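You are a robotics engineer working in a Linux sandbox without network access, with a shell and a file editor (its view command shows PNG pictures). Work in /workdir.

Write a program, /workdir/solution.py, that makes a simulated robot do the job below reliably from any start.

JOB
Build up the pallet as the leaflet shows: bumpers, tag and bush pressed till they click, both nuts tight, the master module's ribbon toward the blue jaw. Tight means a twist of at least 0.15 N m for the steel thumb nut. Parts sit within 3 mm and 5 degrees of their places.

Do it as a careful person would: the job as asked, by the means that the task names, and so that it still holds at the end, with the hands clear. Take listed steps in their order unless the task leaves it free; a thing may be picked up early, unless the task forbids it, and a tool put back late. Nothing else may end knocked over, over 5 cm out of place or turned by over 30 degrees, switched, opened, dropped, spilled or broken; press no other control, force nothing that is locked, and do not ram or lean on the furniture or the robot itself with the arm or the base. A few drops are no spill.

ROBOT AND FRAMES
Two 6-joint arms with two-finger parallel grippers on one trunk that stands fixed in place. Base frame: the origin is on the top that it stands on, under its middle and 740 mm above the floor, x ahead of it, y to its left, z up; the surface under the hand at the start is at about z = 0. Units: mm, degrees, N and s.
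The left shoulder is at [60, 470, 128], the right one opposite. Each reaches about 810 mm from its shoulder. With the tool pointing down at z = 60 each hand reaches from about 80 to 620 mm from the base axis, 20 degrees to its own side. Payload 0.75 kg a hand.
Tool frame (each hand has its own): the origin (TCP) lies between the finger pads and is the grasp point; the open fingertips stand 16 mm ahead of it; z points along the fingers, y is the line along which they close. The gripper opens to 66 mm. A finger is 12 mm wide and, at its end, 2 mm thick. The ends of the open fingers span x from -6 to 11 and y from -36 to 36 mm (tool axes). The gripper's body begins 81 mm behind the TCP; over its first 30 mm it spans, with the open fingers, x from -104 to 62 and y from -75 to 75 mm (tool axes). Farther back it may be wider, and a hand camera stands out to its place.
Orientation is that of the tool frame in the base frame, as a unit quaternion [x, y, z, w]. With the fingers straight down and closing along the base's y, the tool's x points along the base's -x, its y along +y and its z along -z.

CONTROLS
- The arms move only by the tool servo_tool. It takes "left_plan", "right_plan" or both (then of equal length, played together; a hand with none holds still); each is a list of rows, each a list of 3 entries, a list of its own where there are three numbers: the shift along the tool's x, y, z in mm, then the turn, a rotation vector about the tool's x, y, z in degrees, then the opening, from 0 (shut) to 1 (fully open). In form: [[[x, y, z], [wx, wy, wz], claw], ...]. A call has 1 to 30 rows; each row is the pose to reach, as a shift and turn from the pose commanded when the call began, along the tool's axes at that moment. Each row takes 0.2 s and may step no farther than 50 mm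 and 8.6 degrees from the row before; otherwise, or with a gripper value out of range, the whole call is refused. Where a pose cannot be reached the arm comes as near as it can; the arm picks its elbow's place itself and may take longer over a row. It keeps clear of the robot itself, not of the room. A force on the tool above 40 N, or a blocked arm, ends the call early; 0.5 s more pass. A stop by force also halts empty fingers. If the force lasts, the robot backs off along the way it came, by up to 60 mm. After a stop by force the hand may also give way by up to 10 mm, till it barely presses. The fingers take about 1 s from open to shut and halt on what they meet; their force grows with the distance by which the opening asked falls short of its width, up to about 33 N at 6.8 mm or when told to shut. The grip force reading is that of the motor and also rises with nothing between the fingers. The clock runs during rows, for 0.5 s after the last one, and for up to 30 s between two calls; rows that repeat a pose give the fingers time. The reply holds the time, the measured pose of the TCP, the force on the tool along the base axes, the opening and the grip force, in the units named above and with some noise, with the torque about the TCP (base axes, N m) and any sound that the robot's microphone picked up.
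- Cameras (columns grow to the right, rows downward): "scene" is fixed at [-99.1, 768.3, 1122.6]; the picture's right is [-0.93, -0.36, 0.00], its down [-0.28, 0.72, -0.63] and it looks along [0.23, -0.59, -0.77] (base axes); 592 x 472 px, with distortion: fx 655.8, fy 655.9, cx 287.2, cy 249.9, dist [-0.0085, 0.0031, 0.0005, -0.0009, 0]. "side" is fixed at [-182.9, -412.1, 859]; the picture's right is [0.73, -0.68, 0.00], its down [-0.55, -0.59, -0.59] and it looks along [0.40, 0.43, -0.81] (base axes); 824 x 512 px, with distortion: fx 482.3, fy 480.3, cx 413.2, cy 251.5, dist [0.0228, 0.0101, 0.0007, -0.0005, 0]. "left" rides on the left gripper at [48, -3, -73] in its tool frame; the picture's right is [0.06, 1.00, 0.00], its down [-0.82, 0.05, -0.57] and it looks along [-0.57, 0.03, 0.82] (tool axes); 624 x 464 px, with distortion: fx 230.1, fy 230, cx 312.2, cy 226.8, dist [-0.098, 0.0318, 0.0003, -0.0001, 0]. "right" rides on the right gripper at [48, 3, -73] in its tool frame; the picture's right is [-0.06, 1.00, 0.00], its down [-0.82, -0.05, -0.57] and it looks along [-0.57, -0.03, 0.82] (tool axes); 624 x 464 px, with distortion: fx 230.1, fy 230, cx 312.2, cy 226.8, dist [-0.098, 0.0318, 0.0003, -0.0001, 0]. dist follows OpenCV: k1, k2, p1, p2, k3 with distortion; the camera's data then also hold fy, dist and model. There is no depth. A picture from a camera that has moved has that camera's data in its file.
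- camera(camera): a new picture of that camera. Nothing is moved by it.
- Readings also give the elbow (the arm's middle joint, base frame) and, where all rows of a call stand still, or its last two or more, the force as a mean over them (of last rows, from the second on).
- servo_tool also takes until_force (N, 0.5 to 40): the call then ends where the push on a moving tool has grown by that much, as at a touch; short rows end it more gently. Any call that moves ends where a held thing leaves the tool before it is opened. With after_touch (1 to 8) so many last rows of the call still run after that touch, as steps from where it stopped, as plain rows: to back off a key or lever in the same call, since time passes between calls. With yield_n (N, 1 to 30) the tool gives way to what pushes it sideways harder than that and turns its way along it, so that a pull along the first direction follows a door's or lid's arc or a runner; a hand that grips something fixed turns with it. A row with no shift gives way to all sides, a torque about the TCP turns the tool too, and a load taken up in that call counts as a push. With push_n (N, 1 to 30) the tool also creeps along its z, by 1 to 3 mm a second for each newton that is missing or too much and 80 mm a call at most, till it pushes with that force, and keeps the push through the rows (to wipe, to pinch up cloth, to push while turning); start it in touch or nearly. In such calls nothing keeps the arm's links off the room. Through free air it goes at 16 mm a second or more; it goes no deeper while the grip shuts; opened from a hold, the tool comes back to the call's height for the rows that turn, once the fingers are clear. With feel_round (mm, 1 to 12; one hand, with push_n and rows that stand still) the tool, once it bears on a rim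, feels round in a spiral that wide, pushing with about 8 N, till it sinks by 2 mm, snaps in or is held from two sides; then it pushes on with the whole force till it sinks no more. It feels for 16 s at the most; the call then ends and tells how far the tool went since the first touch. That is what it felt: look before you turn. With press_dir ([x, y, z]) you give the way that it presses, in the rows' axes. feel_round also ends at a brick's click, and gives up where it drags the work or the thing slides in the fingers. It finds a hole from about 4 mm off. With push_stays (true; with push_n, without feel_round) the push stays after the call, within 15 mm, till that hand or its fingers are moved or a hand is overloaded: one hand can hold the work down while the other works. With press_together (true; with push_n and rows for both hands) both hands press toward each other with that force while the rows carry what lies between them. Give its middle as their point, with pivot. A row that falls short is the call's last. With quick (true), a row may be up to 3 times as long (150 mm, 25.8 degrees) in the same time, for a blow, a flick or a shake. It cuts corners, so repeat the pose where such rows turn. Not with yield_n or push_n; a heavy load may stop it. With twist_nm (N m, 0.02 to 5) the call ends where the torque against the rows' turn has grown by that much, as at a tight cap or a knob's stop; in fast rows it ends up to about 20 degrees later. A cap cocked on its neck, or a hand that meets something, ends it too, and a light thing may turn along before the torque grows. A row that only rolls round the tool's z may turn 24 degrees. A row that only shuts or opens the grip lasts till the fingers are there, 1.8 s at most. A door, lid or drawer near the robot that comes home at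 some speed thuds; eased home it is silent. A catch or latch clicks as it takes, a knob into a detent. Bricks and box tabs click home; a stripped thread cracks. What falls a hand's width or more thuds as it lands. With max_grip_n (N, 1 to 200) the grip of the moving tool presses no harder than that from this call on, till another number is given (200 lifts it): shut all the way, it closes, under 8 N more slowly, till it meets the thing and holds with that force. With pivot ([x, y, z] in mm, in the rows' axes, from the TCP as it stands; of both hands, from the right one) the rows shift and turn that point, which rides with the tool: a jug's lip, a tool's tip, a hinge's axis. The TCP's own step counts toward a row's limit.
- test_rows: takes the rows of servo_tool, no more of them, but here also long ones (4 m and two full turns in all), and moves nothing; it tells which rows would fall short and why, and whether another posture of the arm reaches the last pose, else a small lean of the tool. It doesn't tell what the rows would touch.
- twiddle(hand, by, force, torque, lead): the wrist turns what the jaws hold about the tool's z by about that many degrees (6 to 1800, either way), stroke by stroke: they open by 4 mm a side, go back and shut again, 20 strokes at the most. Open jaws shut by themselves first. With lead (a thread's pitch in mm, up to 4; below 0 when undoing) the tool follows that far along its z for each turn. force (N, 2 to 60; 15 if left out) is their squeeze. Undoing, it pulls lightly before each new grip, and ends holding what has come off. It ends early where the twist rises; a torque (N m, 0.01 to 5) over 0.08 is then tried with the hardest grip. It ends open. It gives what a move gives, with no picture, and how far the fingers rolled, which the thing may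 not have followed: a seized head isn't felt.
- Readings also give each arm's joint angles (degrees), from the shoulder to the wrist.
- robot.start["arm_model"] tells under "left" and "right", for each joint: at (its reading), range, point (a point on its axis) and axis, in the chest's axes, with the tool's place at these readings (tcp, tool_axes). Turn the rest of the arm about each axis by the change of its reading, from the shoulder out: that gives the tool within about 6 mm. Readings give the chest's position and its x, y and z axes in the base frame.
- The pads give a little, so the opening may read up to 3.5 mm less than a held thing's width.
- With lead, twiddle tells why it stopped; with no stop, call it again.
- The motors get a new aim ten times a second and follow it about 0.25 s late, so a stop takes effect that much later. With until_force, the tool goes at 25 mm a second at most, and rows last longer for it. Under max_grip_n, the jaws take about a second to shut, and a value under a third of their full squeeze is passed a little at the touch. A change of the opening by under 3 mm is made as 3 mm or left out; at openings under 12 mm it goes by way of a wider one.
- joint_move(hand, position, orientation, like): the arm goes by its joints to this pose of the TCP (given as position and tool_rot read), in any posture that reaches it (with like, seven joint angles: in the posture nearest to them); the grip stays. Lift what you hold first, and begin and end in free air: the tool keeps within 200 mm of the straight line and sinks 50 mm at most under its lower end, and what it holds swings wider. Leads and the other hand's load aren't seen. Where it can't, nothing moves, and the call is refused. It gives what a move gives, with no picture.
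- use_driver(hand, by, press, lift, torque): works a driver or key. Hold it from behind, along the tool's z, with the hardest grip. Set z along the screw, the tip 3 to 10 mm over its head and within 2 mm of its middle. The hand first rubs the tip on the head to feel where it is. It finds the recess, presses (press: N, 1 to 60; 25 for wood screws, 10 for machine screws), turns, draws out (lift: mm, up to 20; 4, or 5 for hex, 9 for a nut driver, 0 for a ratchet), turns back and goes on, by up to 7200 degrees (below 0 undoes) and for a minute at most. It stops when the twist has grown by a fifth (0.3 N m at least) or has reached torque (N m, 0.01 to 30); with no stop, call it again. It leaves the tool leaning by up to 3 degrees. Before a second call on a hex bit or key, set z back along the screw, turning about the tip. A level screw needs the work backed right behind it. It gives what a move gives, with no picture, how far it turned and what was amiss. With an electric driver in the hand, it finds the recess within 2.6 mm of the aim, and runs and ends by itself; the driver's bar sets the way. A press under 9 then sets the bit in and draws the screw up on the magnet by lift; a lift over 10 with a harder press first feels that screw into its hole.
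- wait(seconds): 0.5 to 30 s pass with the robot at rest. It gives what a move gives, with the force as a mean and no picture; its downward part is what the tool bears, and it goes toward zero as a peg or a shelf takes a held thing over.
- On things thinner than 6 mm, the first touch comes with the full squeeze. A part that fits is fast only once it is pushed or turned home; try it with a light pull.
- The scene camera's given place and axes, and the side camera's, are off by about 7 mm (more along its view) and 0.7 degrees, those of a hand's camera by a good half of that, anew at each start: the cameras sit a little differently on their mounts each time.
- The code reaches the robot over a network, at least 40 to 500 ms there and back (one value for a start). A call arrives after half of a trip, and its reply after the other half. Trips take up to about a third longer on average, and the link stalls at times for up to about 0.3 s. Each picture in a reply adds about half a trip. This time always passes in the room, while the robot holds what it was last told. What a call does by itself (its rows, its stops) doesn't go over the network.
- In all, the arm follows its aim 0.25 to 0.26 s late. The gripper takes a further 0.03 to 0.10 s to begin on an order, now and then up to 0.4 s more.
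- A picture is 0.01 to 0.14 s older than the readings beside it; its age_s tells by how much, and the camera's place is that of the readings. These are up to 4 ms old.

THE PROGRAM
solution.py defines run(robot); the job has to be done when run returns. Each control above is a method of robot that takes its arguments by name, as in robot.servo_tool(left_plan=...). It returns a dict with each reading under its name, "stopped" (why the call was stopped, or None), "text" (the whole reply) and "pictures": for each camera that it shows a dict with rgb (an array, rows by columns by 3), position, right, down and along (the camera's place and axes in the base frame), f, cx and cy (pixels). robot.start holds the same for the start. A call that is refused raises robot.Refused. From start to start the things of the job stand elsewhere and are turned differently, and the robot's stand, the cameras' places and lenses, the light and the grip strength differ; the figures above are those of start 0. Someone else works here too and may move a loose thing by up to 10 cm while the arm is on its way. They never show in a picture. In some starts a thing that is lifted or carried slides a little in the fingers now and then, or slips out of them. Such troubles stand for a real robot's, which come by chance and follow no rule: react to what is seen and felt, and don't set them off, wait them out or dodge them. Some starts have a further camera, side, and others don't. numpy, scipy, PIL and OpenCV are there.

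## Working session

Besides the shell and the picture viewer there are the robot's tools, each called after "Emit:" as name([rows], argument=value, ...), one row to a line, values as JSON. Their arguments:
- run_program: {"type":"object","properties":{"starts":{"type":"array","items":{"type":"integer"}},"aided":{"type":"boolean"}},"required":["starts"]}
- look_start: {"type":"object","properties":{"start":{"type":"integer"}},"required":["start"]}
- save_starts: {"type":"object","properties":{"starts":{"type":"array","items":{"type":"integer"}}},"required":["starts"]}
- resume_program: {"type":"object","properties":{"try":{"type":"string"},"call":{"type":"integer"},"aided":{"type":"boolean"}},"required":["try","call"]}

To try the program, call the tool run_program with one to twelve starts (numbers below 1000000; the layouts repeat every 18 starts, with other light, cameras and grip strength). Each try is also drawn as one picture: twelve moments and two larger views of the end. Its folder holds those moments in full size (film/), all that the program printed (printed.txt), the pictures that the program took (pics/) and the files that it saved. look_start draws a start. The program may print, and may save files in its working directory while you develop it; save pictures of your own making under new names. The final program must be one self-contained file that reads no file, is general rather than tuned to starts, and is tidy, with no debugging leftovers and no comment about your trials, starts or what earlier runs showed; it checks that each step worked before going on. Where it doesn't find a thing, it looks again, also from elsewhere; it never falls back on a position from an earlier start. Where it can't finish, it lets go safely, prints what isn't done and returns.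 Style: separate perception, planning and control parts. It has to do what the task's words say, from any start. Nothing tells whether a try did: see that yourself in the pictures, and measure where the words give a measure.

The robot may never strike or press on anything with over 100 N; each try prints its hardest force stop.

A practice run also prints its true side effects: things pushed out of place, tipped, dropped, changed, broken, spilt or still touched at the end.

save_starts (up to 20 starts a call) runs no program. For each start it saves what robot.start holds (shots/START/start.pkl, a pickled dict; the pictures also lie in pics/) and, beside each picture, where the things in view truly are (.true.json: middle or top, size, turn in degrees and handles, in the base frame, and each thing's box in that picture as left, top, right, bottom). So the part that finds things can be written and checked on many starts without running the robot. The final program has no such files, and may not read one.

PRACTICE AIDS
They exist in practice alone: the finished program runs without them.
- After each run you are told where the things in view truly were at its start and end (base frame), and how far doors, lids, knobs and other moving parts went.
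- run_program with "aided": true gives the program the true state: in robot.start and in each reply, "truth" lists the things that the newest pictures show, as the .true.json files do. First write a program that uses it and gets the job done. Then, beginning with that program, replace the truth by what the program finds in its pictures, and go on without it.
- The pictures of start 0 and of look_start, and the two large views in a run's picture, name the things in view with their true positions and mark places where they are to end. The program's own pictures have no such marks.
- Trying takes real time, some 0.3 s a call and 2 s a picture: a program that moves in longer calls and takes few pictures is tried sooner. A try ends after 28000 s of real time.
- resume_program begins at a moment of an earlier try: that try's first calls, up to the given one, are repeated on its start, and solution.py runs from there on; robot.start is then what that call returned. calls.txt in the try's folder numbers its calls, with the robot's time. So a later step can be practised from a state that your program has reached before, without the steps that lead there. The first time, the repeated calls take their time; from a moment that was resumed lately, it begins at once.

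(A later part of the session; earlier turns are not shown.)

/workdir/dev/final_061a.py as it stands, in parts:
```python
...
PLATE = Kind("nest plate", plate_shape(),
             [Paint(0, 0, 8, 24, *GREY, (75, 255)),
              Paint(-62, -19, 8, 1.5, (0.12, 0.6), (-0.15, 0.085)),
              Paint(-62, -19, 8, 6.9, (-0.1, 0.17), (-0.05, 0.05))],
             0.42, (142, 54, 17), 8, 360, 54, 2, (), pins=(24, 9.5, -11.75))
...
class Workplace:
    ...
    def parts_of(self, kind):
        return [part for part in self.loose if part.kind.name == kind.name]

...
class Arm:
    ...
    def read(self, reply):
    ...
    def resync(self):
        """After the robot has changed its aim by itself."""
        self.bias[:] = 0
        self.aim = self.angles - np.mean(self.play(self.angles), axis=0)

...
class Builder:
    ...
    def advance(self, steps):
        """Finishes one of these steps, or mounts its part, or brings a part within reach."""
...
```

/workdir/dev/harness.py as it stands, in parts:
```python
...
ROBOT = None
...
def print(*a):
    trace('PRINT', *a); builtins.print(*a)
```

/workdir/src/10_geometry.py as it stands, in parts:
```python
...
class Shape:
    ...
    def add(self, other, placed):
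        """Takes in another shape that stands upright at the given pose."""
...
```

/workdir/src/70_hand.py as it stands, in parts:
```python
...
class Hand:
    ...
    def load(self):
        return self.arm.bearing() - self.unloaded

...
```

```bash
cd /workdir; cat src/70_hand.py
```

```text
# ======================================================================================
# Control: what a hand does with parts
# ======================================================================================

class Setback(Exception):
    """Something went other than planned; what was under way has to be begun afresh."""


class Hand:
    """Takes, carries, mounts and finishes parts, guided by its camera and by what it feels."""

    CLEARANCE = 18.0        # between what is carried and what it passes over
    STIFFNESS = 2.0         # of the arm against a push from below, N per mm
    FIRMEST = 38.5          # N as read, for pressing a part home; the robot stops at 40
    SWING = 160.0           # how far the wrist rolls either way in a stroke
    PITCH = 1.0             # of the studs' thread
    ON_STUD = 4.4           # how far short of being lowered in a nut stays on the stud's top
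    TIGHT = 0.235           # N m as read, which includes the wrist's friction

    def __init__(self, arm, workplace):
        self.arm, self.workplace = arm, workplace
        self.held = None
        self.unloaded = 0.0     # what the arm reads as its bearing in free air

    # ---- moving

    def checked(self, done, goal=None):
        if self.held and self.arm.width < self.held.kind.width - 5:
            kind, self.held = self.held.kind, None
            self.workplace.upset.add(kind.name)
            raise Setback("the {} slipped out of the fingers".format(kind.name))
        if not done and self.arm.reply["stopped"]:
            raise Setback("the arm was stopped by a force")
        if not done:
            self.workplace.refused.append((self.arm.side, self.arm.tool if goal is None else goal))
            raise Setback("the {} arm fell short of its goal".format(self.arm.side))

    def go(self, *goals, **options):
        self.checked(self.arm.move(*goals, **options), goals[-1])
        self.unloaded = self.arm.bearing()

    def travel(self, goal, opening=None):
        """Goes up, across and down, clear of all that lies on the way."""
        start, hanging, radius = self.arm.tool, TIP_Z, 55.0
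        lean = max(tilt_of(start @ DOWN), tilt_of(goal @ DOWN))
        if self.held:
            size = self.held.kind.radius
            hanging = self.held.pose[2, 3] + 2 + size * np.sin(lean * RAD)
            radius = max(radius, size + 15)
        if lean > 15:
            hanging, radius = max(hanging, 30), 150.0
        way = [start, *(off_mast(T) for T in (start, goal) if norm(T[:2, 3]) < TURNING_ROOM), goal]
        level = hanging + self.CLEARANCE + max(self.workplace.top_along(a[:3, 3], b[:3, 3], radius)
                                               for a, b in zip(way, way[1:]))
        way = [raised(T, max(level - T[2, 3], 0)) for T in way]
        if start[2, 3] < level - 4:
            self.go(way[0], speed=20, rest=0)
        self.go(*way[1:], speed=36, opening=opening)
        if level > goal[2, 3]:
            self.go(goal, speed=20)

    def load(self):
        return self.arm.bearing() - self.unloaded

    def miss(self, goal):
        """The shift and the turn about the upright from the goal to the held part, or to
        the tool if none is held."""
        here = self.arm.tool @ self.held.pose if self.held else self.arm.tool
        return here[:3, 3] - goal[:3, 3], yaw_of(here @ inverse(goal))

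    def lower(self, goal, most, stride=2.5, patience=3, gate=None):
        """Steps down to the goal, steering towards it and pressing with about `most` newtons
        at most; ends at a click, too. It passes the height `gate` only when well in line.
        Returns how far above the goal it ended."""
        sounds, steered, wound = len(self.arm.sounds), np.zeros(3), np.zeros(3)
        leeway = np.abs(np.r_[self.miss(goal)[0][:2], self.miss(goal)[1]]) + 5
        for _ in range(30):
            (x, y, height), spin = self.miss(goal)
            spare = most - self.load()
            patience -= spare < 1.5
            trace("  low", np.r_[x, y, height, spin], self.load(), self.arm.tool[2, 3] - self.arm.calibration.tool(self.arm.side, self.arm.aim)[2, 3], self.arm.sounds[sounds:])  #dev
            if height < 0.4 or patience < 0 or self.clicked(sounds):
                break
            down = min(stride, height + 0.6, max(spare / self.STIFFNESS, -1))
            if gate is not None and height > gate and np.hypot(x, y) > 1.5:
                down = min(down, max(height - gate - 2, 0))
            steer = np.clip(steered - (x, y, spin), -leeway, leeway) - steered
            if self.load() > 3.5:       # in touch, steering only winds up the arm's springs
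                steer = np.clip(wound + steer, -2.5, 2.5) - wound
                wound += steer
            steered += steer
            self.checked(self.arm.nudge((*steer[:2], -down), steer[2]))
        return self.miss(goal)[0][2]

    def settle(self, goal):
        """Brings the tool close to a goal in free air."""
        self.go(goal, speed=5)
        for _ in range(4):
            shift = self.miss(goal)[0]
            trace("  centre", shift)  #dev
            if norm(shift * (1, 1, 0.5)) < 1.0:
                break
            self.checked(self.arm.nudge(-shift))

    def ease(self):
        """Nearly stops pressing down, without pulling."""
        for _ in range(3):
            if self.load() < 5:
                break
            self.arm.nudge((0, 0, (self.load() - 3) / (1.1 * self.STIFFNESS)))

    def clicked(self, since):
        """Whether a part was heard to snap in, and not to pop out again."""
        heard = " ".join(self.arm.sounds[since:])
        return heard.rfind("snap") > heard.rfind("pop")

    # ---- taking and letting go

    def confirm(self, transfer, just_seen=False):
        part = transfer.part
        if not self.workplace.see_again(self.arm.look(), part, just_seen):
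            self.workplace.loose.remove(part)
            raise Setback("the {} isn't where it was seen".format(part.kind.name))

    def pick(self, transfer):
        """Takes a part; a grasp that fails is noted, so that another one is tried next."""
        try:
            self.close_on(transfer)
        except Setback:
            self.workplace.refused.append((self.arm.side, transfer.grasp))
            raise

    def close_on(self, transfer):
        part, kind = transfer.part, transfer.kind
        opening = min(kind.width + PICK_GAP, FULL_OPENING)
        self.travel(transfer.approach, opening)
        self.confirm(transfer)
        self.go(backed(transfer.grasp, min(part.top + TIP_Z + 8 - transfer.grasp[2, 3], 35)))
        self.confirm(transfer, just_seen=True)
        for _ in range(4):
            self.go(backed(transfer.grasp, 3), speed=10)
            if -2.8 < self.lower(raised(transfer.grasp, 0.6), 6, patience=0) < 1.4:
                break
        self.arm.set_opening(0)
        trace("closed", self.arm.width, twist_between(transfer.grasp, self.arm.tool))  #dev
        self.workplace.loose.remove(part)
        if not -4.5 < self.arm.width - kind.width < 2:
            self.workplace.upset.add(kind.name)
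            self.arm.set_opening(opening)
            raise Setback("the fingers didn't close on the {}".format(kind.name))
        meant = inverse(transfer.grasp) @ transfer.source
        if not part.toppled:
            meant = inverse(grasp_on(kind, np.eye(4), transfer.grip, transfer.lean))
        self.held = Held(kind, meant, self.arm.tool, transfer.source)

    def let_go(self):
        kind, self.held = self.held.kind, None
        self.ease()
        self.arm.set_opening(min(kind.width + RELEASE_GAP, FULL_OPENING))
        self.go(raised(self.arm.tool, kind.height + 18), speed=12)

    def holding_at(self, goal, height=0.0):
        """The tool's pose that puts the held part at this height over the goal."""
        return raised(goal, height) @ inverse(self.held.pose)

    def set_down(self, spot):
        kind = self.held.kind
        self.travel(self.holding_at(spot, 25))
        self.workplace.see_held(self.arm.look(), self.held)
        self.go(self.holding_at(spot, 9), speed=8)
        self.lower(raised(spot, 3), 10, patience=1)
        self.lower(raised(spot, -15), 5, patience=0)
        placed = self.arm.tool @ self.held.pose
        if kind in KINDS and tilt_of(spot) < 5 and tilt_of(self.held.origin) < 30:
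            placed = flat_pose(*placed[:2, 3], min(placed[2, 3], spot[2, 3] + 2), yaw_of(placed))
            self.workplace.loose.append(Part(kind, placed, variances(1, 1, 1, 1, 1, 1), 1.0))
        self.let_go()

    # ---- mounting

    def look_at(self, step):
        """Measures the held part, the pallet and the step's seat in one picture."""
        view, workplace, in_hand = self.arm.look(), self.workplace, []
        if self.held:
            if not workplace.see_held(view, self.held):
                raise Setback("the {} doesn't lie right in the fingers".format(step.kind.name))
            in_hand = [(self.held.kind.shape, view.tool @ self.held.pose)]
        if not workplace.see_pallet(view, in_hand):
            raise Setback("the pallet isn't where it was seen")
        if step.host:
            workplace.see_host(view, step, in_hand)
        return view

    def insert(self, step, seat_turn):
        """Brings the held part onto its guides and down to its seat."""
        def seat(offset=(0, 0)):
            return (pose(error + (*offset, 0)) @ self.workplace.seat(step)
                    @ flat_pose(0, 0, 0, seat_turn))

        def touch(offset, start=4):
            for _ in range(3):
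                self.go(self.holding_at(seat(offset), entry + start + 7), speed=12)
                self.go(self.holding_at(seat(offset), entry + start), speed=5)
                self.look_at(step)
                if norm(self.miss(seat(offset))[0][:2]) < 5:
                    break
            return self.lower(raised(seat(offset), entry - 4), 7, patience=2, gate=4)

        def back_off():
            self.ease()
            self.go(raised(self.arm.tool, entry + 8 - self.miss(seat())[0][2]), speed=8)

        entry, error, stalls = step.entry - step.seat[2, 3], np.zeros(3), []
        self.travel(self.holding_at(seat(), entry + 22))
        self.workplace.calibration.loosen(0, self.arm.side)
        view = self.look_at(step)
        if step.finish == "screw":
            # The camera is unsure how far off a knurled nut is; a touch on the stud's top tells.
            sight = view.camera[:3, 3] - carry(view.tool @ self.held.pose, (0, 0, step.kind.face))
            error = sight / sight[2] * (touch(5 * view.tool[:2, 1], 7) - self.ON_STUD)
            trace("felt", error)  #dev
            back_off()
        while len(stalls) < 9:
            offset = likeliest_offset(stalls)
            short = touch(offset)
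            stalls.append(self.miss(seat())[0][:2])
            if step.finish == "screw":
                if self.start_thread(raised(seat(), entry - 4)):
                    return
            elif short < 2.3 and self.push_home(step, seat(offset)):
                return
            back_off()
        raise Setback("the {} doesn't go in".format(step))

    def push_home(self, step, seat):
        """Pushes a part along its guides; tells whether it went down to its seat."""
        clicks = step.finish == "click"
        before, short = np.inf, self.lower(raised(seat, -6), 18 if clicks else 6, 4.0, 1) - 6
        while 2.2 < short < before - 1.5:       # harder, and on for as long as it sinks
            before, short = short, self.lower(raised(seat, -6), 18 if clicks else 11, 2.0, 4) - 6
        trace("seated", step.kind.name[-6:], self.miss(seat)[0])  #dev
        return short < 3.0

    def start_thread(self, goal):
        """Gives a nut a first turn if it has sunk onto its stud; tells whether it stayed down."""
        (x, y, short), _ = self.miss(goal)
        trace("seated", "mb nut", self.miss(goal)[0])  #dev
        if short < self.ON_STUD - 0.9 and np.hypot(x, y) < 3.5:
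            self.arm.roll(min(self.SWING - self.arm.rolled, 60), pace=10, twist_nm=0.1)
            trace("rolled", self.miss(goal)[0])  #dev
            return self.miss(goal)[0][2] < short + 1.0
        self.ease()
        self.arm.roll(-10)
        return False

    def hover(self, step, turn_by):
        """Goes over a mounted part as if it had just been let go."""
        kind, seat = step.kind, self.workplace.seat(step) @ flat_pose(0, 0, 0, turn_by)
        self.travel(raised(grasp_on(kind, seat, 0), kind.height + 18), FULL_OPENING)

    def press(self, step, turn_by):
        """Presses on the top of a part with both fingertips."""
        def top(height):
            seat = self.workplace.seat(step) @ flat_pose(0, 0, 0, turn_by)
            return seat @ pose((TIP_X, 0, step.kind.height + TIP_Z + height)) @ DOWN

        self.travel(top(22), step.kind.width - 5)
        self.look_at(step)
        self.go(top(6), speed=5)
        sounds = len(self.arm.sounds)
        self.lower(top(-8), 6, patience=0, gate=9)
        for _ in range(20):
            (x, y, height), _ = self.miss(top(-4))
            spare = self.FIRMEST - norm(self.arm.force)
            if spare < 2 or height < 0 or self.clicked(sounds):
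                break
            self.checked(self.arm.nudge((-x / 2, -y / 2, -min(3, spare / self.STIFFNESS))))
            trace("  press", self.miss(top(0))[0], self.load(), self.arm.reply.get("heard"))  #dev
        trace("pushed", self.miss(top(0))[0], self.arm.bearing(), self.arm.reply.get("heard"))  #dev
        above = raised(self.arm.tool, 28)
        self.go(above, speed=12)
        self.go(above, opening=step.kind.width + RELEASE_GAP)

    def screw(self, step):
        """Turns a nut down stroke by stroke till it stops, then slowly with a fresh grip;
        tells whether it took the twist that makes it tight."""
        arm, kind = self.arm, step.kind
        height, twist, stopped = step.entry - step.seat[2, 3] - 1.5, 0.0, False

        def grip(above=0.0):
            middle = self.workplace.seat(step)[:3, 3]
            middle[2] += max(height, 0) + kind.hold + 0.5 + TIP_Z + above
            return hand_pose(middle, arm.chain.heading(middle) + self.SWING)

        self.travel(grip(25), kind.width + RELEASE_GAP)
        self.look_at(step)
        for _ in range(16):
            self.settle(grip())
            arm.set_opening(0)
            if arm.width < kind.width - 6:
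                break
            start = arm.rolled
            if stopped:
                twist = self.twist_slowly()
                stopped = twist > self.TIGHT / 2
            else:
                stopped = not arm.roll(self.SWING - start, pace=12, twist_nm=0.08)
            height -= self.PITCH * (arm.rolled - start) / 360
            trace("stroke", stopped, arm.rolled - start, twist, arm.width, height, self.miss(grip())[0])  #dev
            arm.set_opening(kind.width + RELEASE_GAP)
            if twist > self.TIGHT:
                break
            arm.roll(-self.SWING - arm.rolled)
            self.look_at(step)
        arm.set_opening(kind.width + RELEASE_GAP)
        self.go(raised(arm.tool, 30), speed=12)
        return twist > self.TIGHT

    def twist_slowly(self):
        """Rolls on in small steps, over the knurls if need be; returns the twist reached."""
        twists, width = [0.0, 0.0], self.arm.width
        for _ in range(11):
            self.arm.roll(3, pace=3)
            twists = sorted(twists + [self.arm.torque[2]])[-2:]
            trace("twist", self.arm.torque[2], self.arm.width)  #dev
            if np.mean(twists) > 1.2 * self.TIGHT or self.arm.width < width - 1.5:
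                break
        return float(np.mean(twists))
```

```bash
cd /workdir; cat src/80_builder.py; cat src/60_arm.py
```

```text
# ======================================================================================
# The job
# ======================================================================================

SIDES = {"left": 1, "right": -1}


class DeadEnd(Exception):
    """The job can't go on."""


class Builder:
    """Finds its bearings, then does the leaflet's stages one after the other."""

    SWEEP = ((320, 0), (215, 0), (185, 14))     # x and lean of views that cover the table's depth
    SPARE_MOVES = 20    # within one stage, for searching and for trying again

    def __init__(self, robot):
        start = robot.start
        chest = np.array(start["chest position"], float)
        chains = {side: Chain(start["arm_model"][side], chest) for side in SIDES}
        mounts = {}
        for side in SIDES:
            rotation = Rotation.from_quat(start[side + "_tool_rot"]).as_matrix()
            tool = pose(start[side + "_position"], rotation)
            mounts[side] = inverse(tool) @ Picture(start["pictures"][side]).given
        self.calibration = Calibration(chains, mounts)
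        self.workplace = Workplace(self.calibration)
        self.planner = Planner(self.workplace, chains)
        self.sounds = []
        self.earlier_sounds = 0     # how many were heard before the last part was mounted
        self.hands = {side: Hand(Arm(robot, side, chains[side], self.calibration, self.sounds),
                                 self.workplace) for side in SIDES}
        self.troubles = (Setback, robot.Refused)
        self.out = set(SIDES)       # the hands that aren't parked
        self.stages = leaflet()
        self.done = set()

    # ---- the two hands

    def park(self, side):
        hand = self.hands[side]
        hand.travel(hand_pose((280, 430 * SIDES[side], 170), 0))
        self.out.discard(side)

    def hand(self, side):
        """A hand, with the other one out of its way."""
        for other in self.out - {side}:
            self.park(other)
        self.out.add(side)
        return self.hands[side]

    def view_from(self, side, goal):
        hand = self.hand(side)
        hand.travel(goal, FULL_OPENING)
        return hand.arm.look()

    # ---- finding the pallet and the parts

    def overviews(self):
        for x in (260, 200, 320):
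            for y in (40, -40, 150, -150):
                yield self.view_from("left" if y > 0 else "right", hand_pose((x, y, 200), 0))

    def locate_pallet(self, first_views):
        for view in itertools.chain(first_views, self.overviews()):
            fit = find_pallet(view, self.workplace.base_shape)
            if fit:
                return fit.placed
        raise DeadEnd("the pallet isn't to be seen")

    def regain_pallet(self):
        if not any(self.workplace.find_pallet_anew(view) for view in self.overviews()):
            raise DeadEnd("the pallet isn't to be seen")

    def calibrate(self, side):
        """Looks at the pallet from several sides, to learn where the hand truly is."""
        chain, centre = self.hands[side].arm.chain, self.workplace.pallet[:3, 3]
        heading = chain.heading(centre)
        out, across, up = turn((0, 0, heading)).T
        centre = centre - out * max(chain.span(centre) - 500, 0)
        shape, seen, missed = self.workplace.base_shape, [], []
        for reach, height, roll, lean in ((10, 150, 0, 0 * out), (-60, 130, 0, -20 * across),
                                          (0, 110, 90, 18 * out), (10, 100, -90, -18 * out),
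                                          (-20, 100, 150 * SIDES[side], 5 * across)):
            view = self.view_from(side, hand_pose(centre + reach * out + height * up,
                                                  heading + roll, lean))
            found = seen and view.sight_pallet(shape) or view.seek_pallet(shape)
            (seen if found else missed).append(view)
        seen += [view for view in missed if seen and view.sight_pallet(shape)]
        trace("calibrated", side, len(seen), self.calibration._own(side), self.calibration.values[-3:])  #dev
        if len(seen) < 3:
            raise DeadEnd("the {} hand doesn't see the pallet".format(side))
        return seen

    def survey(self, side):
        """Notes the parts that lie on one side of the pallet."""
        y, found = self.workplace.pallet[1, 3] + 300 * SIDES[side], []
        for x, lean in self.SWEEP:
            view = self.view_from(side, hand_pose((x, y, 170), 0, (0, lean, 0)))
            found += self.workplace.see_parts(view, KINDS)
        if found:
            x, y, _ = np.median([part.position for part in found], axis=0)
            self.workplace.see_parts(self.view_from(side, hand_pose((x + 15, y, 130), 0)), KINDS)

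    def get_bearings(self, start):
        views = [hand.arm.view_in(start) for hand in self.hands.values()]
        for view in views:
            view.sight_fingers()
        self.calibration.expect_pallet(self.locate_pallet(views))
        views = []
        for side in SIDES:
            views += self.calibrate(side)
            self.survey(side)
        self.workplace.see_table(views)
        self.workplace.homes = list(self.workplace.loose)
        trace("loose", [(p.kind.name[-6:], p.position, p.support) for p in self.workplace.loose])  #dev

    def search_views(self):
        """Views from where the hands are, then from all over the table."""
        for side in list(self.out):
            x, y, _ = self.hands[side].arm.tool[:3, 3]
            for yaw in (0, 70 * SIDES[side]):
                yield self.view_from(side, off_mast(hand_pose((x, y, 140), yaw)))
        for height, yaw in ((150, 0), (110, 25)):
            for y in (300, 150, 450, 0, -150, -300, -450):
                for x, lean in self.SWEEP:
                    yield self.view_from("left" if y >= 0 else "right",
                                         hand_pose((x, y, height), yaw, (0, lean, 0)))

    def search(self, kind):
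        """Looks for one more part of this kind: at first among the upright ones, if there is
        no reason to think that it has toppled."""
        workplace, examined = self.workplace, []
        known, upset = len(workplace.parts_of(kind)), kind.name in workplace.upset
        for view in self.search_views():
            if kind is PLATE:
                workplace.see_plate(view)
            elif not upset:
                workplace.see_parts(view, [kind])
            for place in workplace.suspects(view, kind) if upset and kind.falls else ():
                if all(norm(place - old) > 12 for old in examined):
                    examined.append(place)
                    if self.examine(kind, place):
                        break
            if len(workplace.parts_of(kind)) > known:
                return
        views = self.views_of(workplace.pallet[:3, 3])
        for view in views:
            workplace.see_pallet(view)
        workplace.see_on_pallet(views, kind)
        workplace.upset.add(kind.name)
        if upset and len(workplace.parts_of(kind)) == known:
            raise DeadEnd("a {} is missing".format(kind.name))

    def views_of(self, place):
        side, tools = self.planner.outlooks(place)
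        return [self.view_from(side, tool) for tool in tools]

    def examine(self, kind, place):
        """Looks at a place from three sides; tells whether a part of this kind lies there."""
        views = self.views_of(place)
        part = self.workplace.identify(views, kind, place) if len(views) > 1 else None
        if part:
            self.workplace.loose.append(part)
        return bool(part)

    # ---- building

    def mount(self, hand, transfer):
        step, self.earlier_sounds = transfer.step, len(self.sounds)
        hand.insert(step, transfer.seat_turn)
        hand.let_go()
        self.inspect(hand, step, 6.0 if step.finish == "screw" else 0.0)
        if step.finish is None or step.finish == "click" and hand.clicked(self.earlier_sounds):
            self.done.add(step)

    def finish(self, step):
        """Presses a mounted part till it clicks, or tightens it, as its step asks."""
        side, turn_by = self.planner.stance(step)
        trace("=====", side, "finish", step)  #dev
        hand = self.hand(side)
        if step.finish == "click" and not hand.clicked(self.earlier_sounds):
            hand.press(step, turn_by)
        elif step.finish != "screw":
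            hand.hover(step, turn_by)
        elif not hand.screw(step):
            self.inspect(hand, step, 3.0)
            raise Setback("the {} isn't tight".format(step))
        self.inspect(hand, step)
        if step.finish == "click" and not hand.clicked(self.earlier_sounds):
            raise Setback("the {} doesn't click".format(step))
        self.done.add(step)

    def seat_views(self, hand, step):
        """A view of a step's seat from where the hand is, then from other sides."""
        yield hand.look_at(step)
        side, tools = self.planner.outlooks(self.workplace.seat(step)[:3, 3])
        for tool in tools:
            hand = self.hand(side)
            hand.travel(tool, FULL_OPENING)
            yield hand.look_at(step)

    def inspect(self, hand, step, height=0.0):
        """Checks that a step's part sits in its place, or at this height over it."""
        workplace = self.workplace
        workplace.mounted.setdefault(step, inverse(workplace.pallet) @ workplace.seat(step))
        sightings = (workplace.see_at_seat(view, step, height)
                     for view in self.seat_views(hand, step))
        part = next(filter(None, sightings), None)
        checkpoint("truth", hand, step)  #dev
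        if part:
            off = twist_between(workplace.seat(step), part.pose)
            if norm(off[:2]) < 2.5 and (step.finish == "screw" or off[2] < 3.5 and not part.askew):
                workplace.mount(step, part.pose)
                return
            workplace.loose.append(part)
        del workplace.mounted[step]
        workplace.upset.add(step.kind.name)
        raise Setback("the {} doesn't sit in its place".format(step))

    def advance(self, steps):
        """Finishes one of these steps, or mounts its part, or brings a part within reach."""
        self.put_back()
        if not self.workplace.pallet_known:
            self.regain_pallet()
        for step in steps:
            if step in self.workplace.mounted:
                return self.finish(step)
        kind = steps[0].kind
        if len(self.workplace.parts_of(kind)) < len(steps):
            return self.search(kind)
        transfer = self.planner.next_transfer(steps)
        if transfer is None:
            self.workplace.loose.remove(self.workplace.parts_of(kind)[0])
            raise Setback("no hand gets at the {}".format(kind.name))
        trace("=====", transfer.side, transfer.step or ("relay", transfer.spot[:2, 3]), transfer.part.position, transfer.cost)  #dev
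        hand = self.hand(transfer.side)
        hand.pick(transfer)
        if transfer.step:
            self.mount(hand, transfer)
        else:
            hand.set_down(transfer.spot)

    def put_back(self):
        """Returns a part that is still held to where it was taken from."""
        for hand in self.hands.values():
            if hand.held:
                self.workplace.upset.add(hand.held.kind.name)
                hand.set_down(hand.held.origin)

    def build(self):
        for stage in self.stages:
            for _ in range(self.SPARE_MOVES + 3 * len(stage)):
                steps = [step for step in stage if step not in self.done]
                if not steps:
                    break
                checkpoint("state", self)  #dev
                try:
                    self.advance(steps)
                except self.troubles as trouble:
                    print("Trying again:", trouble)
            if not self.done.issuperset(stage):
                raise DeadEnd("too many setbacks")

    def withdraw(self):
        """Lets go of what is held and takes the hands out of the way."""
        for _ in range(3):
            try:
                self.put_back()
                for side in list(self.out):
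                    self.park(side)
                return
            except self.troubles as trouble:
                print("While withdrawing:", trouble)


def run(robot):
    builder = Builder(robot)
    try:
        builder.get_bearings(robot.start)
        builder.build()
    except (DeadEnd, Setback, robot.Refused) as reason:
        print("Giving up:", reason)
    finally:
        builder.withdraw()
    left = [str(step) for stage in builder.stages for step in stage if step not in builder.done]
    print("Not done: " + ", ".join(left) if left else "The pallet is built up.")


# ======================================================================================
# Control: one arm
# ======================================================================================

class Arm:
    """Moves the tool to true poses. Each joint trails its aim by an amount that depends on
    the way it last went, so the aim is set joint by joint, with that play taken up."""

    ROW_MM, ROW_DEG = 46.0, 8.0

    def __init__(self, robot, side, chain, calibration, sounds):
        self.robot, self.side, self.chain, self.calibration = robot, side, chain, calibration
        self.sounds = sounds        # all that the robot has heard
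        self.opening = FULL_OPENING
        self.read(robot.start)
        self.aim = self.angles.copy()
        self.bias = np.zeros(6)

    # ---- readings

    def read(self, reply):
        side = self.side
        self.reply = reply
        told = np.array(reply[side + "_joint angles"], float)[Chain.JOINTS]
        T, J = self.chain.forward(told)
        rotation = Rotation.from_quat(reply[side + "_tool_rot"]).as_matrix()
        miss = np.r_[reply[side + "_position"] - T[:3, 3], turn_vector(rotation @ T[:3, :3].T)]
        weight = np.array([1, 1, 1, 1.5, 1.5, 1.5])[:, None]
        self.angles = told + np.linalg.solve(J.T @ (weight * J) + 2 * np.eye(6),
                                             (weight * J).T @ miss)
        self.width = float(reply[side + "_gripper_width"])
        self.force = np.array(reply[side + "_wrist_force"], float)
        self.torque = np.array(reply[side + "_torque"], float)
        return reply

    def listen(self, reply):
        if reply.get("heard"):
            self.sounds.append(str(reply["heard"]))

    def view_in(self, reply):
        return View(Picture(reply["pictures"][self.side]), self.calibration, self.side,
                    self.angles, self.width)

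    def look(self):
        reply = self.robot.camera(camera=self.side)
        self.robot.note(angles=self.angles, width=self.width, side=self.side, cal=self.calibration.values.copy())  #dev
        self.listen(reply)
        return self.view_in(reply)

    @property
    def tool(self):
        return self.calibration.tool(self.side, self.angles)

    def angles_for(self, goal, near):
        """The readings at which the tool is truly at the goal."""
        offsets = self.calibration.offsets(self.side, near)
        true = self.chain.solve(goal, near + offsets)
        return true - self.calibration.offsets(self.side, true - offsets)

    # ---- the joints' play

    def play(self, angles):
        """How far each joint stands from its aim when it rises, and when it falls."""
        shoulder, elbow = -self.chain.forward(angles)[1][2, 1:3] / RAD / 300
        rising = np.array([-0.18, 0.12 * shoulder - 0.15, -0.1, -0.18, -0.3, -0.25])
        falling = np.array([0.15, 1.58 * shoulder + 0.1, 0.9 * elbow, 0.2, 0.25, 0.2])
        return rising + self.bias, falling + self.bias

    def learn_play(self, before):
        rising, falling = self.play(self.angles)
        lag, went = self.angles - self.aim, self.angles - before
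        edge = np.where(went > 0, rising, falling)
        moved = np.abs(went) > (0.1, 0.25, 0.25, 0.4, 0.4, 0.4)
        self.bias += 0.7 * np.where(moved, lag - edge, lag - np.clip(lag, rising, falling))

    def resync(self):
        """After the robot has changed its aim by itself."""
        self.bias[:] = 0
        self.aim = self.angles - np.mean(self.play(self.angles), axis=0)

    # ---- moving

    def servo(self, twists, aim, **options):
        """Plays rows that end at the given joint aim; tells whether nothing stopped them."""
        claw = float(np.clip(self.opening / FULL_OPENING, 0, 1))
        rows = [[t[:3].tolist(), t[3:].tolist(), claw] for t in twists]
        reply = self.read(self.robot.servo_tool(**{self.side + "_plan": rows}, **options))
        self.aim = aim
        self.listen(reply)
        if reply["stopped"] or any("out of reach" in key for key in reply):
            self.resync()
            return False
        return True

    def send(self, aims):
        """Plays a list of joint aims as rows."""
        steps, last = [], self.aim
        for aim in aims:
            step = twist_between(self.chain.place(last), self.chain.place(aim))
            count = int(max(norm(step[:3]) / self.ROW_MM, norm(step[3:]) / self.ROW_DEG)) + 1
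            steps += [last + (aim - last) * (k + 1) / count for k in range(count)]
            last = aim
        for first in range(0, len(steps), 30):
            origin = self.chain.place(self.aim)
            twists = [twist_between(origin, self.chain.place(aim))
                      for aim in steps[first:first + 30]]
            if not self.servo(twists, steps[first:first + 30][-1]):
                return False
        return True

    def aims_along(self, path, ignore):
        """Aims that lead the joints through a list of readings; the first takes up play."""
        aims, here, aim = [], self.angles, self.aim
        for angles in path:
            change = angles - here
            going = np.abs(change) > ignore
            lag = np.where(change > 0, *self.play(angles))
            if not aims:
                aims.append(np.where(going, here - lag, aim))
            here = np.where(going, angles, here)
            aim = np.where(going, angles - lag, aim)
            aims.append(aim)
        return aims

    def path_to(self, goals, speed):
        """Readings along straight lines through the goals, with the wrist kept in range."""
        path, start, angles = [], self.tool, self.angles
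        for goal in goals:
            ends = []
            for T in (start, goal):
                yaw = yaw_of(T @ DOWN)
                lean = turn_vector(T[:3, :3] @ hand_pose((0, 0, 0), yaw)[:3, :3].T)
                ends.append(np.r_[T[:3, 3], lean, wrap(yaw - self.chain.heading(T[:3, 3]))])
            change = twist_between(start, goal)
            count = int(max(norm(change[:3]) / speed, norm(change[3:]) / 6.0,
                            abs(ends[1][6] - ends[0][6]) / 7.0)) + 1
            for k in range(count):
                mix = ends[0] + (ends[1] - ends[0]) * (k + 1) / count
                T = hand_pose(mix[:3], mix[6] + self.chain.heading(mix[:3]))
                angles = self.angles_for(pose(mix[:3], turn(mix[3:6]) @ T[:3, :3]), angles)
                path.append(angles)
            start = goal
        return path

    def move(self, *goals, speed=30.0, opening=None, rest=1):
        """Goes through the goals in free air; tells whether nothing stopped the arm."""
        if opening is not None:
            self.opening = opening
        path = self.path_to(goals, speed)
        before = path[-2] if len(path) > 1 else self.angles
        aims = self.aims_along(path, (0.02, 0.04, 0.04, 0.1, 0.1, 0.1))
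        done = self.send(aims + aims[-1:] * rest)
        if done:
            self.learn_play(before)
        return done

    def nudge(self, shift, spin=0.0):
        """Adds a small shift and turn about the upright, both in base axes, to the aim."""
        J = self.chain.forward(self.angles + self.calibration.offsets(self.side, self.angles))[1]
        change = np.linalg.solve(J, np.r_[shift, 0, 0, spin])
        aim = self.aim + change
        reversed_aim = self.angles + change - np.where(change > 0, *self.play(self.angles))
        if np.sign(change[0]) * (reversed_aim[0] - aim[0]) > 0 and abs(change[0]) > 0.06:
            aim[0] = reversed_aim[0]
        return self.send([aim])

    @property
    def rolled(self):
        """How far the wrist is rolled about the tool's z, which points down."""
        return self.chain.roll_sign * self.angles[5]

    def roll(self, by, pace=22.0, **options):
        shares = np.linspace(0, 1, int(abs(by) / pace) + 2)[1:]
        return self.servo(np.outer(shares, (0, 0, 0, 0, 0, by)),
                          self.aim + (0, 0, 0, 0, 0, self.chain.roll_sign * by), **options)

    def set_opening(self, opening):
        self.opening = opening
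        return self.send([self.aim])

    def bearing(self):
        """The upward force on the tool, as the shoulder's torque tells it."""
        wrist = carry(self.tool, self.chain.wrist) - self.chain.shoulder
        outward = wrist[:2] / norm(wrist[:2])
        return self.force[2] - self.force[:2] @ outward * wrist[2] / norm(wrist[:2])
```

```bash
cd /workdir; time python3 /tmp/t.py; cat dev/resume.py; cat dev/build.sh; ls runs | tail -5; ls runs/062_start410021; cat runs/062_start410021/printed.txt | uniq -c | head -20
```

```text
[274.59  48.6    0.  ] -90.08018142747201
pallet left 0.85 254 6.80
True [271.09  49.69   0.  ]
plate 0.89 245 [283.7 93.5 31.8] 50.65
[[ -0.14   0.63   0.77 283.66]
 [ -0.99  -0.09  -0.1   93.5 ]
 [  0.    -0.77   0.63  31.79]
 [  0.     0.     0.     1.  ]] 50.64754694872821 -97.90511095008341 [-43.68  13.05  31.79]
left 270 22 115.82118475398016 [110. 104.] [[  0.87  -0.14  -0.48 298.03]
 [ -0.12  -0.99   0.06 103.5 ]
 [ -0.48   0.    -0.88  54.13]
 [  0.     0.     0.     1.  ]]
left 0 -11 tilt 52 269 True True [ 43.  47.  67.  37. 103. -54.]
left 0 0 tilt 51 241 True False [ 46.  53.  55.  31. 112. -51.]
left 0 11 tilt 51 286 False False [ 49.  60.  41.  26. 124. -48.]
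left 180 -11 tilt 51 279 False False [ 49.  59.  44.  25. 123. 130.]
left 180 0 tilt 51 240 True False [ 45.  52.  57.  31. 112. 128.]
left 180 11 tilt 52 279 True True [ 42.  46.  69.  37. 102. 125.]
left 90 -34 tilt 17 5 True True [51. 30. 83. 12. 80. 40.]
left 90 -22 tilt 29 5 True True [48. 37. 74. 18. 92. 37.]
left 90 -11 tilt 40 10 True True [ 46.  44.  65.  24. 102.  36.]
left 270 -11 tilt 62 24 False False [  43.   59.   49.   37.  123. -139.]
left 270 0 tilt 51 6 True False [  44.   51.   58.   30.  113. -142.]
left 270 11 tilt 40 5 True True [  46.   43.   67.   24.  102. -143.]
left 270 22 tilt 29 5 True True [  49.   36.   75.   18.   91. -142.]
left 270 34 tilt 17 5 True True [  52.   29.   84.   12.   79. -139.]
import sys,pickle,base64,subprocess
d,n=sys.argv[1],int(sys.argv[2]); S=pickle.load(open(f'/workdir/runs/{d}/states.pkl','rb'))
open('/tmp/resume_part.py','w').write('\nRESUME=(%d,%r)\n'%(n,base64.b64encode(S[n]).decode()))
subprocess.run(['/workdir/dev/build.sh','dev/harness.py','/tmp/resume_part.py']+sys.argv[3:])
#!/bin/bash
# build.sh main_file : solution.py = sources + given main
cd /workdir; cat src/[0-8]*.py $@ > solution.py; python3 -c "import ast;ast.parse(open('solution.py').read())"
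062_start410019
062_start410020
062_start410021
062_start410022
062_start410023
calls.txt
film
film.png
pics
printed.txt
solution.py
      1 Trying again: the corner bumper isn't where it was seen
      1 Trying again: the nest plate slipped out of the fingers
     21 Trying again: the left arm fell short of its goal
      1 Giving up: too many setbacks
      1 Not done: nest plate at (0, 0), steel thumb nut at (-58, 0), steel thumb nut at (58, 0), nest insert at (-11.75, 0), jaw block at (19.25, 0), master module at (-11.75, 0), lens sleeve at (0, 58)
real	0m5.779s
user	0m8.364s
sys	0m0.239s
```

```bash
cd /workdir; cat dev/harness.py; diff <(cat src/[0-8]*.py | grep -v '#dev$') dev/final_062.py
```

```text
import pickle, time, io, base64, zlib, traceback
np.set_printoptions(precision=1, suppress=True, linewidth=250)
ROBOT = None
def fmt(a):
    if isinstance(a, (float, np.floating)): return '%.2f' % a
    if isinstance(a, np.ndarray): return '[' + ' '.join('%.1f' % v for v in a.ravel()) + ']'
    if isinstance(a, (list, tuple)): return '(' + ' '.join(fmt(v) for v in a) + ')' if len(a) else ''
    return str(a)
def trace(*a):
    if ROBOT is not None and hasattr(ROBOT, 'log'):
        ROBOT.lines.append('%d %s' % (ROBOT.n, ' '.join(fmt(v) for v in a)))
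def extra_keys(r):
    return {k: v for k, v in r.items() if not k.startswith(('left_', 'right_', 'chest', 'left j', 'right j')) and k not in ('text', 'pictures', 'truth', 'time') and v is not None}
def things(r):
    t = r.get('truth') or []
    return t['things'] if isinstance(t, dict) else t
class Logged:
    def __init__(s, robot, n=0):
        s.r = robot; s.start = robot.start; s.Refused = robot.Refused; s.log = []; s.lines = []; s.n = n; s.truth = []
    def __getattr__(s, name):
        f = getattr(s.r, name)
        def g(**k):
            s.n += 1
            r = f(**k); light = dict(r)
            light['pictures'] = {c: {a: b for a, b in p.items() if a != 'rgb'} for c, p in (r.get('pictures') or {}).items()}
            s.log.append(dict(n=s.n, call=name, args=k, reply=light))
            if name == 'camera': s.truth = things(r)
            e = {a: b for a, b in extra_keys(r).items() if (a != 'heard' or 'snap' not in str(b)) and not a.startswith(('stops so','stopped in'))}
            if e and name != 'camera': trace('REPLY', name, e)
            return r
        return g
    def note(s, **k): s.log[-1].update(k)
    def save(s):
        pickle.dump(s.log, open('log.pkl', 'wb')); open('trace.txt', 'w').write('\n'.join(s.lines) + '\n')
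def dump_state(b):
    steps = [t for st in b.stages for t in st]
    class P(pickle.Pickler):
        def persistent_id(s, o):
            if o is ROBOT: return ('robot',)
            if o is b.stages: return ('stages',)
            if isinstance(o, Kind): return ('kind', o.name)
            if isinstance(o, Step): return ('step', steps.index(o))
            if o is b.workplace.base_shape: return ('base',)
            if isinstance(o, type) and globals().get(o.__name__) is o: return ('class', o.__name__)
    f = io.BytesIO(); P(f).dump(b); return f.getvalue()
def load_state(data, robot):
    stages = leaflet(); steps = [t for st in stages for t in st]
    class U(pickle.Unpickler):
        def persistent_load(s, p):
            return {'robot': lambda: robot, 'stages': lambda: stages, 'kind': lambda: [k for k in KINDS if k.name == p[1]][0],
                    'step': lambda: steps[p[1]], 'base': pallet_shape, 'class': lambda: globals()[p[1]]}[p[0]]()
    return U(io.BytesIO(data)).load()
STATES = {}
def checkpoint(what, *a):
    if what == 'state':
        STATES[ROBOT.n] = zlib.compress(dump_state(a[0])); trace('STATE')
    elif ROBOT.truth:
        hand, step = a; p = hand.workplace.seat(step)[:3, 3]
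        c = [t for t in ROBOT.truth if t['name'] == step.kind.name]
        if c:
            t = min(c, key=lambda t: norm(np.array(t['centre'][:2]) - p[:2]))
            trace('TRUTH', np.array(t['centre'][:2]) - p[:2], t['foot_top_z'], t['tilt'], t['yaw'])
RESUME = None
def experiment(builder): builder.build()
real_run = run
def run(robot):
    global ROBOT
    ROBOT = Logged(robot, RESUME[0] if RESUME else 0)
    try:
        if RESUME:
            b = load_state(zlib.decompress(base64.b64decode(RESUME[1])), ROBOT)
            try: experiment(b)
            except (Setback,DeadEnd) as e: print('Giving up', e)
            b.withdraw(); print('done', len(b.done))
        else: real_run(ROBOT)
    except Exception:
        trace(traceback.format_exc()); print(traceback.format_exc()[-600:])
    finally:
        ROBOT.save(); pickle.dump(STATES, open('states.pkl', 'wb'))
import builtins
def print(*a):
    trace('PRINT', *a); builtins.print(*a)
46,53d45
< def raised(T, by):
<     return pose((0, 0, by)) @ T
< 
< 
< def backed(tool, by):
<     return tool @ pose((0, 0, -by))
< 
< 
1550,1553d1541
<     @property
<     def approach(self):
<         return backed(self.grasp, 60)
< 
1590c1578
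<                  and abs(yaw_of(there @ inverse(tool))) < 20 and tilt_of(there @ inverse(tool)) < 8]
---
>                  and abs(yaw_of(there @ inverse(tool))) < 20]
1717,1720c1705,1707
<             left, slant = max(tilt - lean - back, 0), max(abs(lean), tilt_of(pick.grasp @ DOWN))
<             cost = (pick.cost + 0.3 * (slant + left) + 50 * (left > 25)
<                     + 200 * (left > next_rest + 25) + 99 * ((grip, lean, back) in self.CROSSWISE)
<                     + 60 * (not self.chains[side].reaches(pick.approach)))
---
>             left = max(tilt - lean - back, 0)
>             cost = (pick.cost + 0.3 * (abs(lean) + left) + 50 * (left > 25)
>                     + 200 * (left > next_rest + 25) + 99 * ((grip, lean, back) in self.CROSSWISE))
1970a1958,1965
> def raised(T, by):
>     return pose((0, 0, by)) @ T
> 
> 
> def backed(tool, by):
>     return tool @ pose((0, 0, -by))
> 
> 
2082a2078
>             self.workplace.refused.append((self.arm.side, transfer.grasp))
2086,2093d2081
<         """Takes a part; a grasp that fails is noted, so that another one is tried next."""
<         try:
<             self.close_on(transfer)
<         except Setback:
<             self.workplace.refused.append((self.arm.side, transfer.grasp))
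<             raise
< 
<     def close_on(self, transfer):
2096c2084
<         self.travel(transfer.approach, opening)
---
>         self.travel(backed(transfer.grasp, 60), opening)
2107a2096
>             self.workplace.refused.append((self.arm.side, transfer.grasp))
```

```bash
cd /workdir; dev/build.sh dev/harness.py; sed -n '380,395p' runs/062_start410021/calls.txt | cut -c1-150
```

```text
380 691.0 s servo_tool
381 691.5 s camera
382 694.7 s servo_tool
383 695.8 s servo_tool
384 697.8 s servo_tool
385 699.8 s servo_tool
386 703.5 s servo_tool
387 708.0 s servo_tool
388 708.4 s camera
389 718.3 s servo_tool
390 721.6 s servo_tool
391 724.8 s servo_tool
392 728.1 s servo_tool
393 731.2 s servo_tool
394 734.4 s servo_tool
395 737.6 s servo_tool
```

Emit:
run_program(starts=[410021], aided=true)

```text
start 410021: the program ran to its end; ended at 1436 s after 788 calls; force stops 0; side effects: none; picture: runs/063_start410021/film.png
truly, at the start (base frame, mm): switch target middle [152.0, -156.0, 10.0], turned 20.0 degrees; spacer pillar middle [324.0, 420.0, 14.0], turned -118.0 degrees; spacer pillar middle [208.0, -311.0, 14.0], turned -70.0 degrees; nest plate middle [346.0, 328.0, 13.0], turned -118.0 degrees; nest insert middle [220.0, -148.0, 11.0], turned -70.0 degrees; jaw block middle [244.0, -213.0, 15.0], turned -70.0 degrees; master module middle [267.0, -276.0, 18.0], turned 110.0 degrees; lens sleeve middle [262.0, 305.0, 16.0], turned -118.0 degrees; corner bumper middle [267.0, 451.0, 11.0], turned -118.0 degrees; corner bumper middle [147.0, -334.0, 11.0], turned -70.0 degrees; corner bumper middle [239.0, 400.0, 11.0], turned -118.0 degrees; corner bumper middle [128.0, -279.0, 11.0], turned -70.0 degrees; steel thumb nut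 middle [296.0, 367.0, 12.0], turned -118.0 degrees; steel thumb nut middle [188.0, -255.0, 12.0], turned -70.0 degrees; data tag middle [210.0, 345.0, 11.0], turned -118.0 degrees; sleeve bush middle [106.0, -221.0, 11.0], turned -70.0 degrees
truly, at the end (base frame, mm): switch target middle [214.0, 29.0, 20.0], turned 89.0 degrees; spacer pillar middle [274.0, 111.0, 24.0], turned -120.0 degrees; spacer pillar middle [271.0, -4.0, 24.0], turned -72.0 degrees; nest plate middle [272.0, 53.0, 42.0], turned -91.0 degrees; nest insert middle [273.0, 65.0, 49.0], turned -91.0 degrees; jaw block middle [273.0, 34.0, 52.0], turned -91.0 degrees; master module middle [273.0, 64.0, 66.0], turned -91.0 degrees; lens sleeve middle [331.0, 52.0, 29.0], turned -120.0 degrees; corner bumper middle [205.0, -11.0, 21.0], turned -174.0 degrees; corner bumper middle [208.0, 121.0, 21.0], turned 81.0 degrees; corner bumper middle [340.0, 118.0, 21.0], turned -90.0 degrees; corner bumper middle [337.0, -13.0, 21.0], turned -73.0 degrees; steel thumb nut middle [273.0, 112.0, 49.0], turned -146.0 degrees; steel thumb nut middle [271.0, -4.0, 49.0], turned -92.0 degrees; data tag middle [215.0, 81.0, 21.0], turned 135.0 degrees; sleeve bush middle [330.0, 53.0, 21.0], turned 5.0 degrees
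Trying again: the corner bumper isn't where it was seen
The pallet is built up.
```

```bash
cd /workdir; grep -n "STATE\|=====\|PRINT" runs/063_start410021/trace.txt | sed -n 1,70p | cut -c1-160; sed -n '340,389p' runs/062_start410021/calls.txt | awk '{printf "%s:%s:%s ", $1,$2,substr($4,1,3)}'
```

```text
12:41 STATE
13:41 ===== left corner bumper at (66, -66) [265.5 449.6 3.6] 8.77
16:46 PRINT Trying again: the corner bumper isn't where it was seen
17:46 STATE
19:49 STATE
20:49 ===== left corner bumper at (66, -66) [293.3 400.2 2.4] 9.76
40:75 STATE
41:75 ===== right corner bumper at (66, 66) [126.0 -280.1 0.5] 10.64
63:105 STATE
64:105 ===== left corner bumper at (-66, 66) [237.6 398.4 1.7] 10.75
84:132 STATE
85:132 ===== right (relay [150.0 -64.0]) [145.3 -333.9 2.8] 18.45
99:153 STATE
100:153 ===== left corner bumper at (-66, -66) [150.5 -63.4 0.2] 11.14
122:184 STATE
123:184 ===== right switch target at (26, -58) [150.4 -155.2 2.8] 19.57
143:213 STATE
144:213 ===== left data tag at (-26, -58) [209.3 344.0 2.6] 9.84
163:239 STATE
164:239 ===== right (relay [150.0 72.0]) [105.0 -221.1 1.8] 21.09
177:264 STATE
178:264 ===== left sleeve bush at (0, 58) [150.1 72.4 -0.1] 9.35
204:298 STATE
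205:298 ===== left finish sleeve bush at (0, 58)
218:312 STATE
219:312 ===== left spacer pillar at (-58, 0) [322.8 418.9 2.6] 8.69
254:353 STATE
255:353 ===== right spacer pillar at (58, 0) [206.6 -311.6 3.3] 9.50
284:389 STATE
285:389 ===== left nest plate at (0, 0) [344.9 327.2 3.7] 10.30
308:418 STATE
309:418 ===== left steel thumb nut at (-58, 0) [293.9 365.6 4.7] 12.45
336:452 STATE
337:452 ===== left finish steel thumb nut at (-58, 0)
372:519 STATE
373:519 ===== right steel thumb nut at (58, 0) [186.8 -254.8 -0.8] 13.00
397:551 STATE
398:551 ===== left finish steel thumb nut at (58, 0)
441:628 STATE
442:628 ===== right (relay [150.0 64.0]) [218.7 -147.4 4.4] 19.09
454:646 STATE
455:646 ===== left nest insert at (-11.75, 0) [149.4 64.1 0.2] 9.78
482:678 STATE
483:678 ===== right jaw block at (19.25, 0) [242.8 -213.1 3.4] 18.52
514:712 STATE
515:712 ===== right (relay [158.0 -64.0]) [264.8 -276.5 4.2] 21.75
527:731 STATE
528:731 ===== left master module at (-11.75, 0) [157.1 -65.5 0.5] 12.41
550:759 STATE
551:759 ===== left lens sleeve at (0, 58) [261.2 304.2 3.1] 10.53
574:788 PRINT The pallet is built up.
340:624.9:ser 341:625.4:cam 342:627.0:ser 343:632.4:ser 344:636.9:ser 345:637.3:cam 346:639.2:ser 347:639.6:cam 348:641.8:ser 349:642.9:ser 350:644.4:ser 351:646.4:ser 352:649.5:ser 353:649.9:cam 354:651.8:ser 355:653.7:ser 356:654.2:cam 357:655.6:ser 358:656.8:ser 359:657.8:ser 360:659.0:ser 361:660.1:ser 362:661.2:ser 363:662.4:ser 364:663.4:ser 365:664.5:ser 366:665.6:ser 367:666.7:ser 368:667.8:ser 369:668.9:ser 370:670.1:ser 371:671.1:ser 372:672.3:ser 373:674.0:ser 374:676.1:ser 375:676.5:cam 376:678.2:ser 377:683.3:ser 378:688.7:ser 379:689.0:cam 380:691.0:ser 381:691.5:cam 382:694.7:ser 383:695.8:ser 384:697.8:ser 385:699.8:ser 386:703.5:ser 387:708.0:ser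 388:708.4:cam 389:718.3:ser 
```

```bash
cd /workdir; python3 - <<'EOF'
import pickle
L=pickle.load(open('runs/063_start410021/log.pkl','rb'))
for e in L[385:389]: print(e['call'],[k for k in e['reply']])
EOF
cat > /tmp/exp.py <<'EOF'

def experiment(b):
    for h in b.hands.values():
        h.arm.read(ROBOT.start); h.arm.resync(); h.arm.opening = h.arm.width
    b.out = {"left"}
    w = b.workplace
    for p in w.parts_of(PLATE): w.loose.remove(p)
    w.upset.add(PLATE.name)
    k = [i for i, st in enumerate(b.stages) if st[0].kind is PLATE][0]
    full = b.stages
    steps = full[k]
    for _ in range(8):
        if b.done.issuperset(steps): break
        try: b.advance(steps)
        except b.troubles as t: print("Trying again:", t)
    print("plate done", b.done.issuperset(steps))
EOF
python3 dev/resume.py 063_start410021 389 /tmp/exp.py
```

```text
servo_tool ['stopped', 'text', 'time', 'left_position', 'left_tool_rot', 'left_wrist_force', 'left_torque', 'left_gripper_width', 'left_gripper_force', 'left_joint angles', 'left_elbow', 'right_position', 'right_tool_rot', 'right_wrist_force', 'right_torque', 'right_gripper_width', 'right_gripper_force', 'right_joint angles', 'right_elbow', "right joints allow a turn about the tool's z of", 'chest position', 'chest axes', 'truth', 'pictures']
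servo_tool ['stopped', 'text', 'time', 'left_position', 'left_tool_rot', 'left_wrist_force', 'left_mean force', 'left_torque', 'left_gripper_width', 'left_gripper_force', 'left_joint angles', 'left_elbow', 'right_position', 'right_tool_rot', 'right_wrist_force', 'right_mean force', 'right_torque', 'right_gripper_width', 'right_gripper_force', 'right_joint angles', 'right_elbow', "right joints allow a turn about the tool's z of", 'chest position', 'chest axes', 'truth', 'pictures']
servo_tool ['stopped', 'text', 'time', 'left_position', 'left_tool_rot', 'left_wrist_force', 'left_torque', 'left_gripper_width', 'left_gripper_force', 'left_joint angles', 'left_elbow', 'right_position', 'right_tool_rot', 'right_wrist_force', 'right_torque', 'right_gripper_width', 'right_gripper_force', 'right_joint angles', 'right_elbow', "right joints allow a turn about the tool's z of", 'chest position', 'chest axes', 'truth', 'pictures']
camera ['stopped', 'text', 'taken', 'truth', 'pictures']
```

Emit:
resume_program(try="062_start410021", call=387, aided=true)

```text
start 410021: the program ran to its end; ended at 823 s after 65 calls; force stops 0; side effects: none; picture: runs/064_start410021/film.png
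truly, at the start (base frame, mm): switch target middle [152.0, -156.0, 10.0], turned 20.0 degrees; spacer pillar middle [324.0, 420.0, 14.0], turned -118.0 degrees; spacer pillar middle [208.0, -311.0, 14.0], turned -70.0 degrees; nest plate middle [346.0, 328.0, 13.0], turned -118.0 degrees; nest insert middle [220.0, -148.0, 11.0], turned -70.0 degrees; jaw block middle [244.0, -213.0, 15.0], turned -70.0 degrees; master module middle [267.0, -276.0, 18.0], turned 110.0 degrees; lens sleeve middle [262.0, 305.0, 16.0], turned -118.0 degrees; corner bumper middle [267.0, 451.0, 11.0], turned -118.0 degrees; corner bumper middle [147.0, -334.0, 11.0], turned -70.0 degrees; corner bumper middle [239.0, 400.0, 11.0], turned -118.0 degrees; corner bumper middle [128.0, -279.0, 11.0], turned -70.0 degrees; steel thumb nut middle [296.0, 367.0, 12.0], turned -118.0 degrees; steel thumb nut middle [188.0, -255.0, 12.0], turned -70.0 degrees; data tag middle [210.0, 345.0, 11.0], turned -118.0 degrees; sleeve bush middle [106.0, -221.0, 11.0], turned -70.0 degrees
truly, at the end (base frame, mm): switch target middle [217.0, 23.0, 20.0], turned 90.0 degrees; spacer pillar middle [276.0, 107.0, 24.0], turned -118.0 degrees; spacer pillar middle [275.0, -9.0, 24.0], turned -70.0 degrees; nest plate middle [276.0, 49.0, 43.0], turned -90.0 degrees; nest insert middle [220.0, -148.0, 11.0], turned -70.0 degrees; jaw block middle [244.0, -213.0, 15.0], turned -70.0 degrees; master module middle [267.0, -276.0, 18.0], turned 110.0 degrees; lens sleeve middle [262.0, 305.0, 16.0], turned -118.0 degrees; corner bumper middle [209.0, -17.0, 21.0], turned -119.0 degrees; corner bumper middle [209.0, 115.0, 21.0], turned 79.0 degrees; corner bumper middle [341.0, 115.0, 21.0], turned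 -103.0 degrees; corner bumper middle [341.0, -17.0, 21.0], turned -82.0 degrees; steel thumb nut middle [296.0, 367.0, 12.0], turned -118.0 degrees; steel thumb nut middle [188.0, -255.0, 12.0], turned -70.0 degrees; data tag middle [217.0, 75.0, 21.0], turned 151.0 degrees; sleeve bush middle [333.0, 49.0, 21.0], turned 4.0 degrees
Trying again: the nest plate slipped out of the fingers
plate done True
done 10
```

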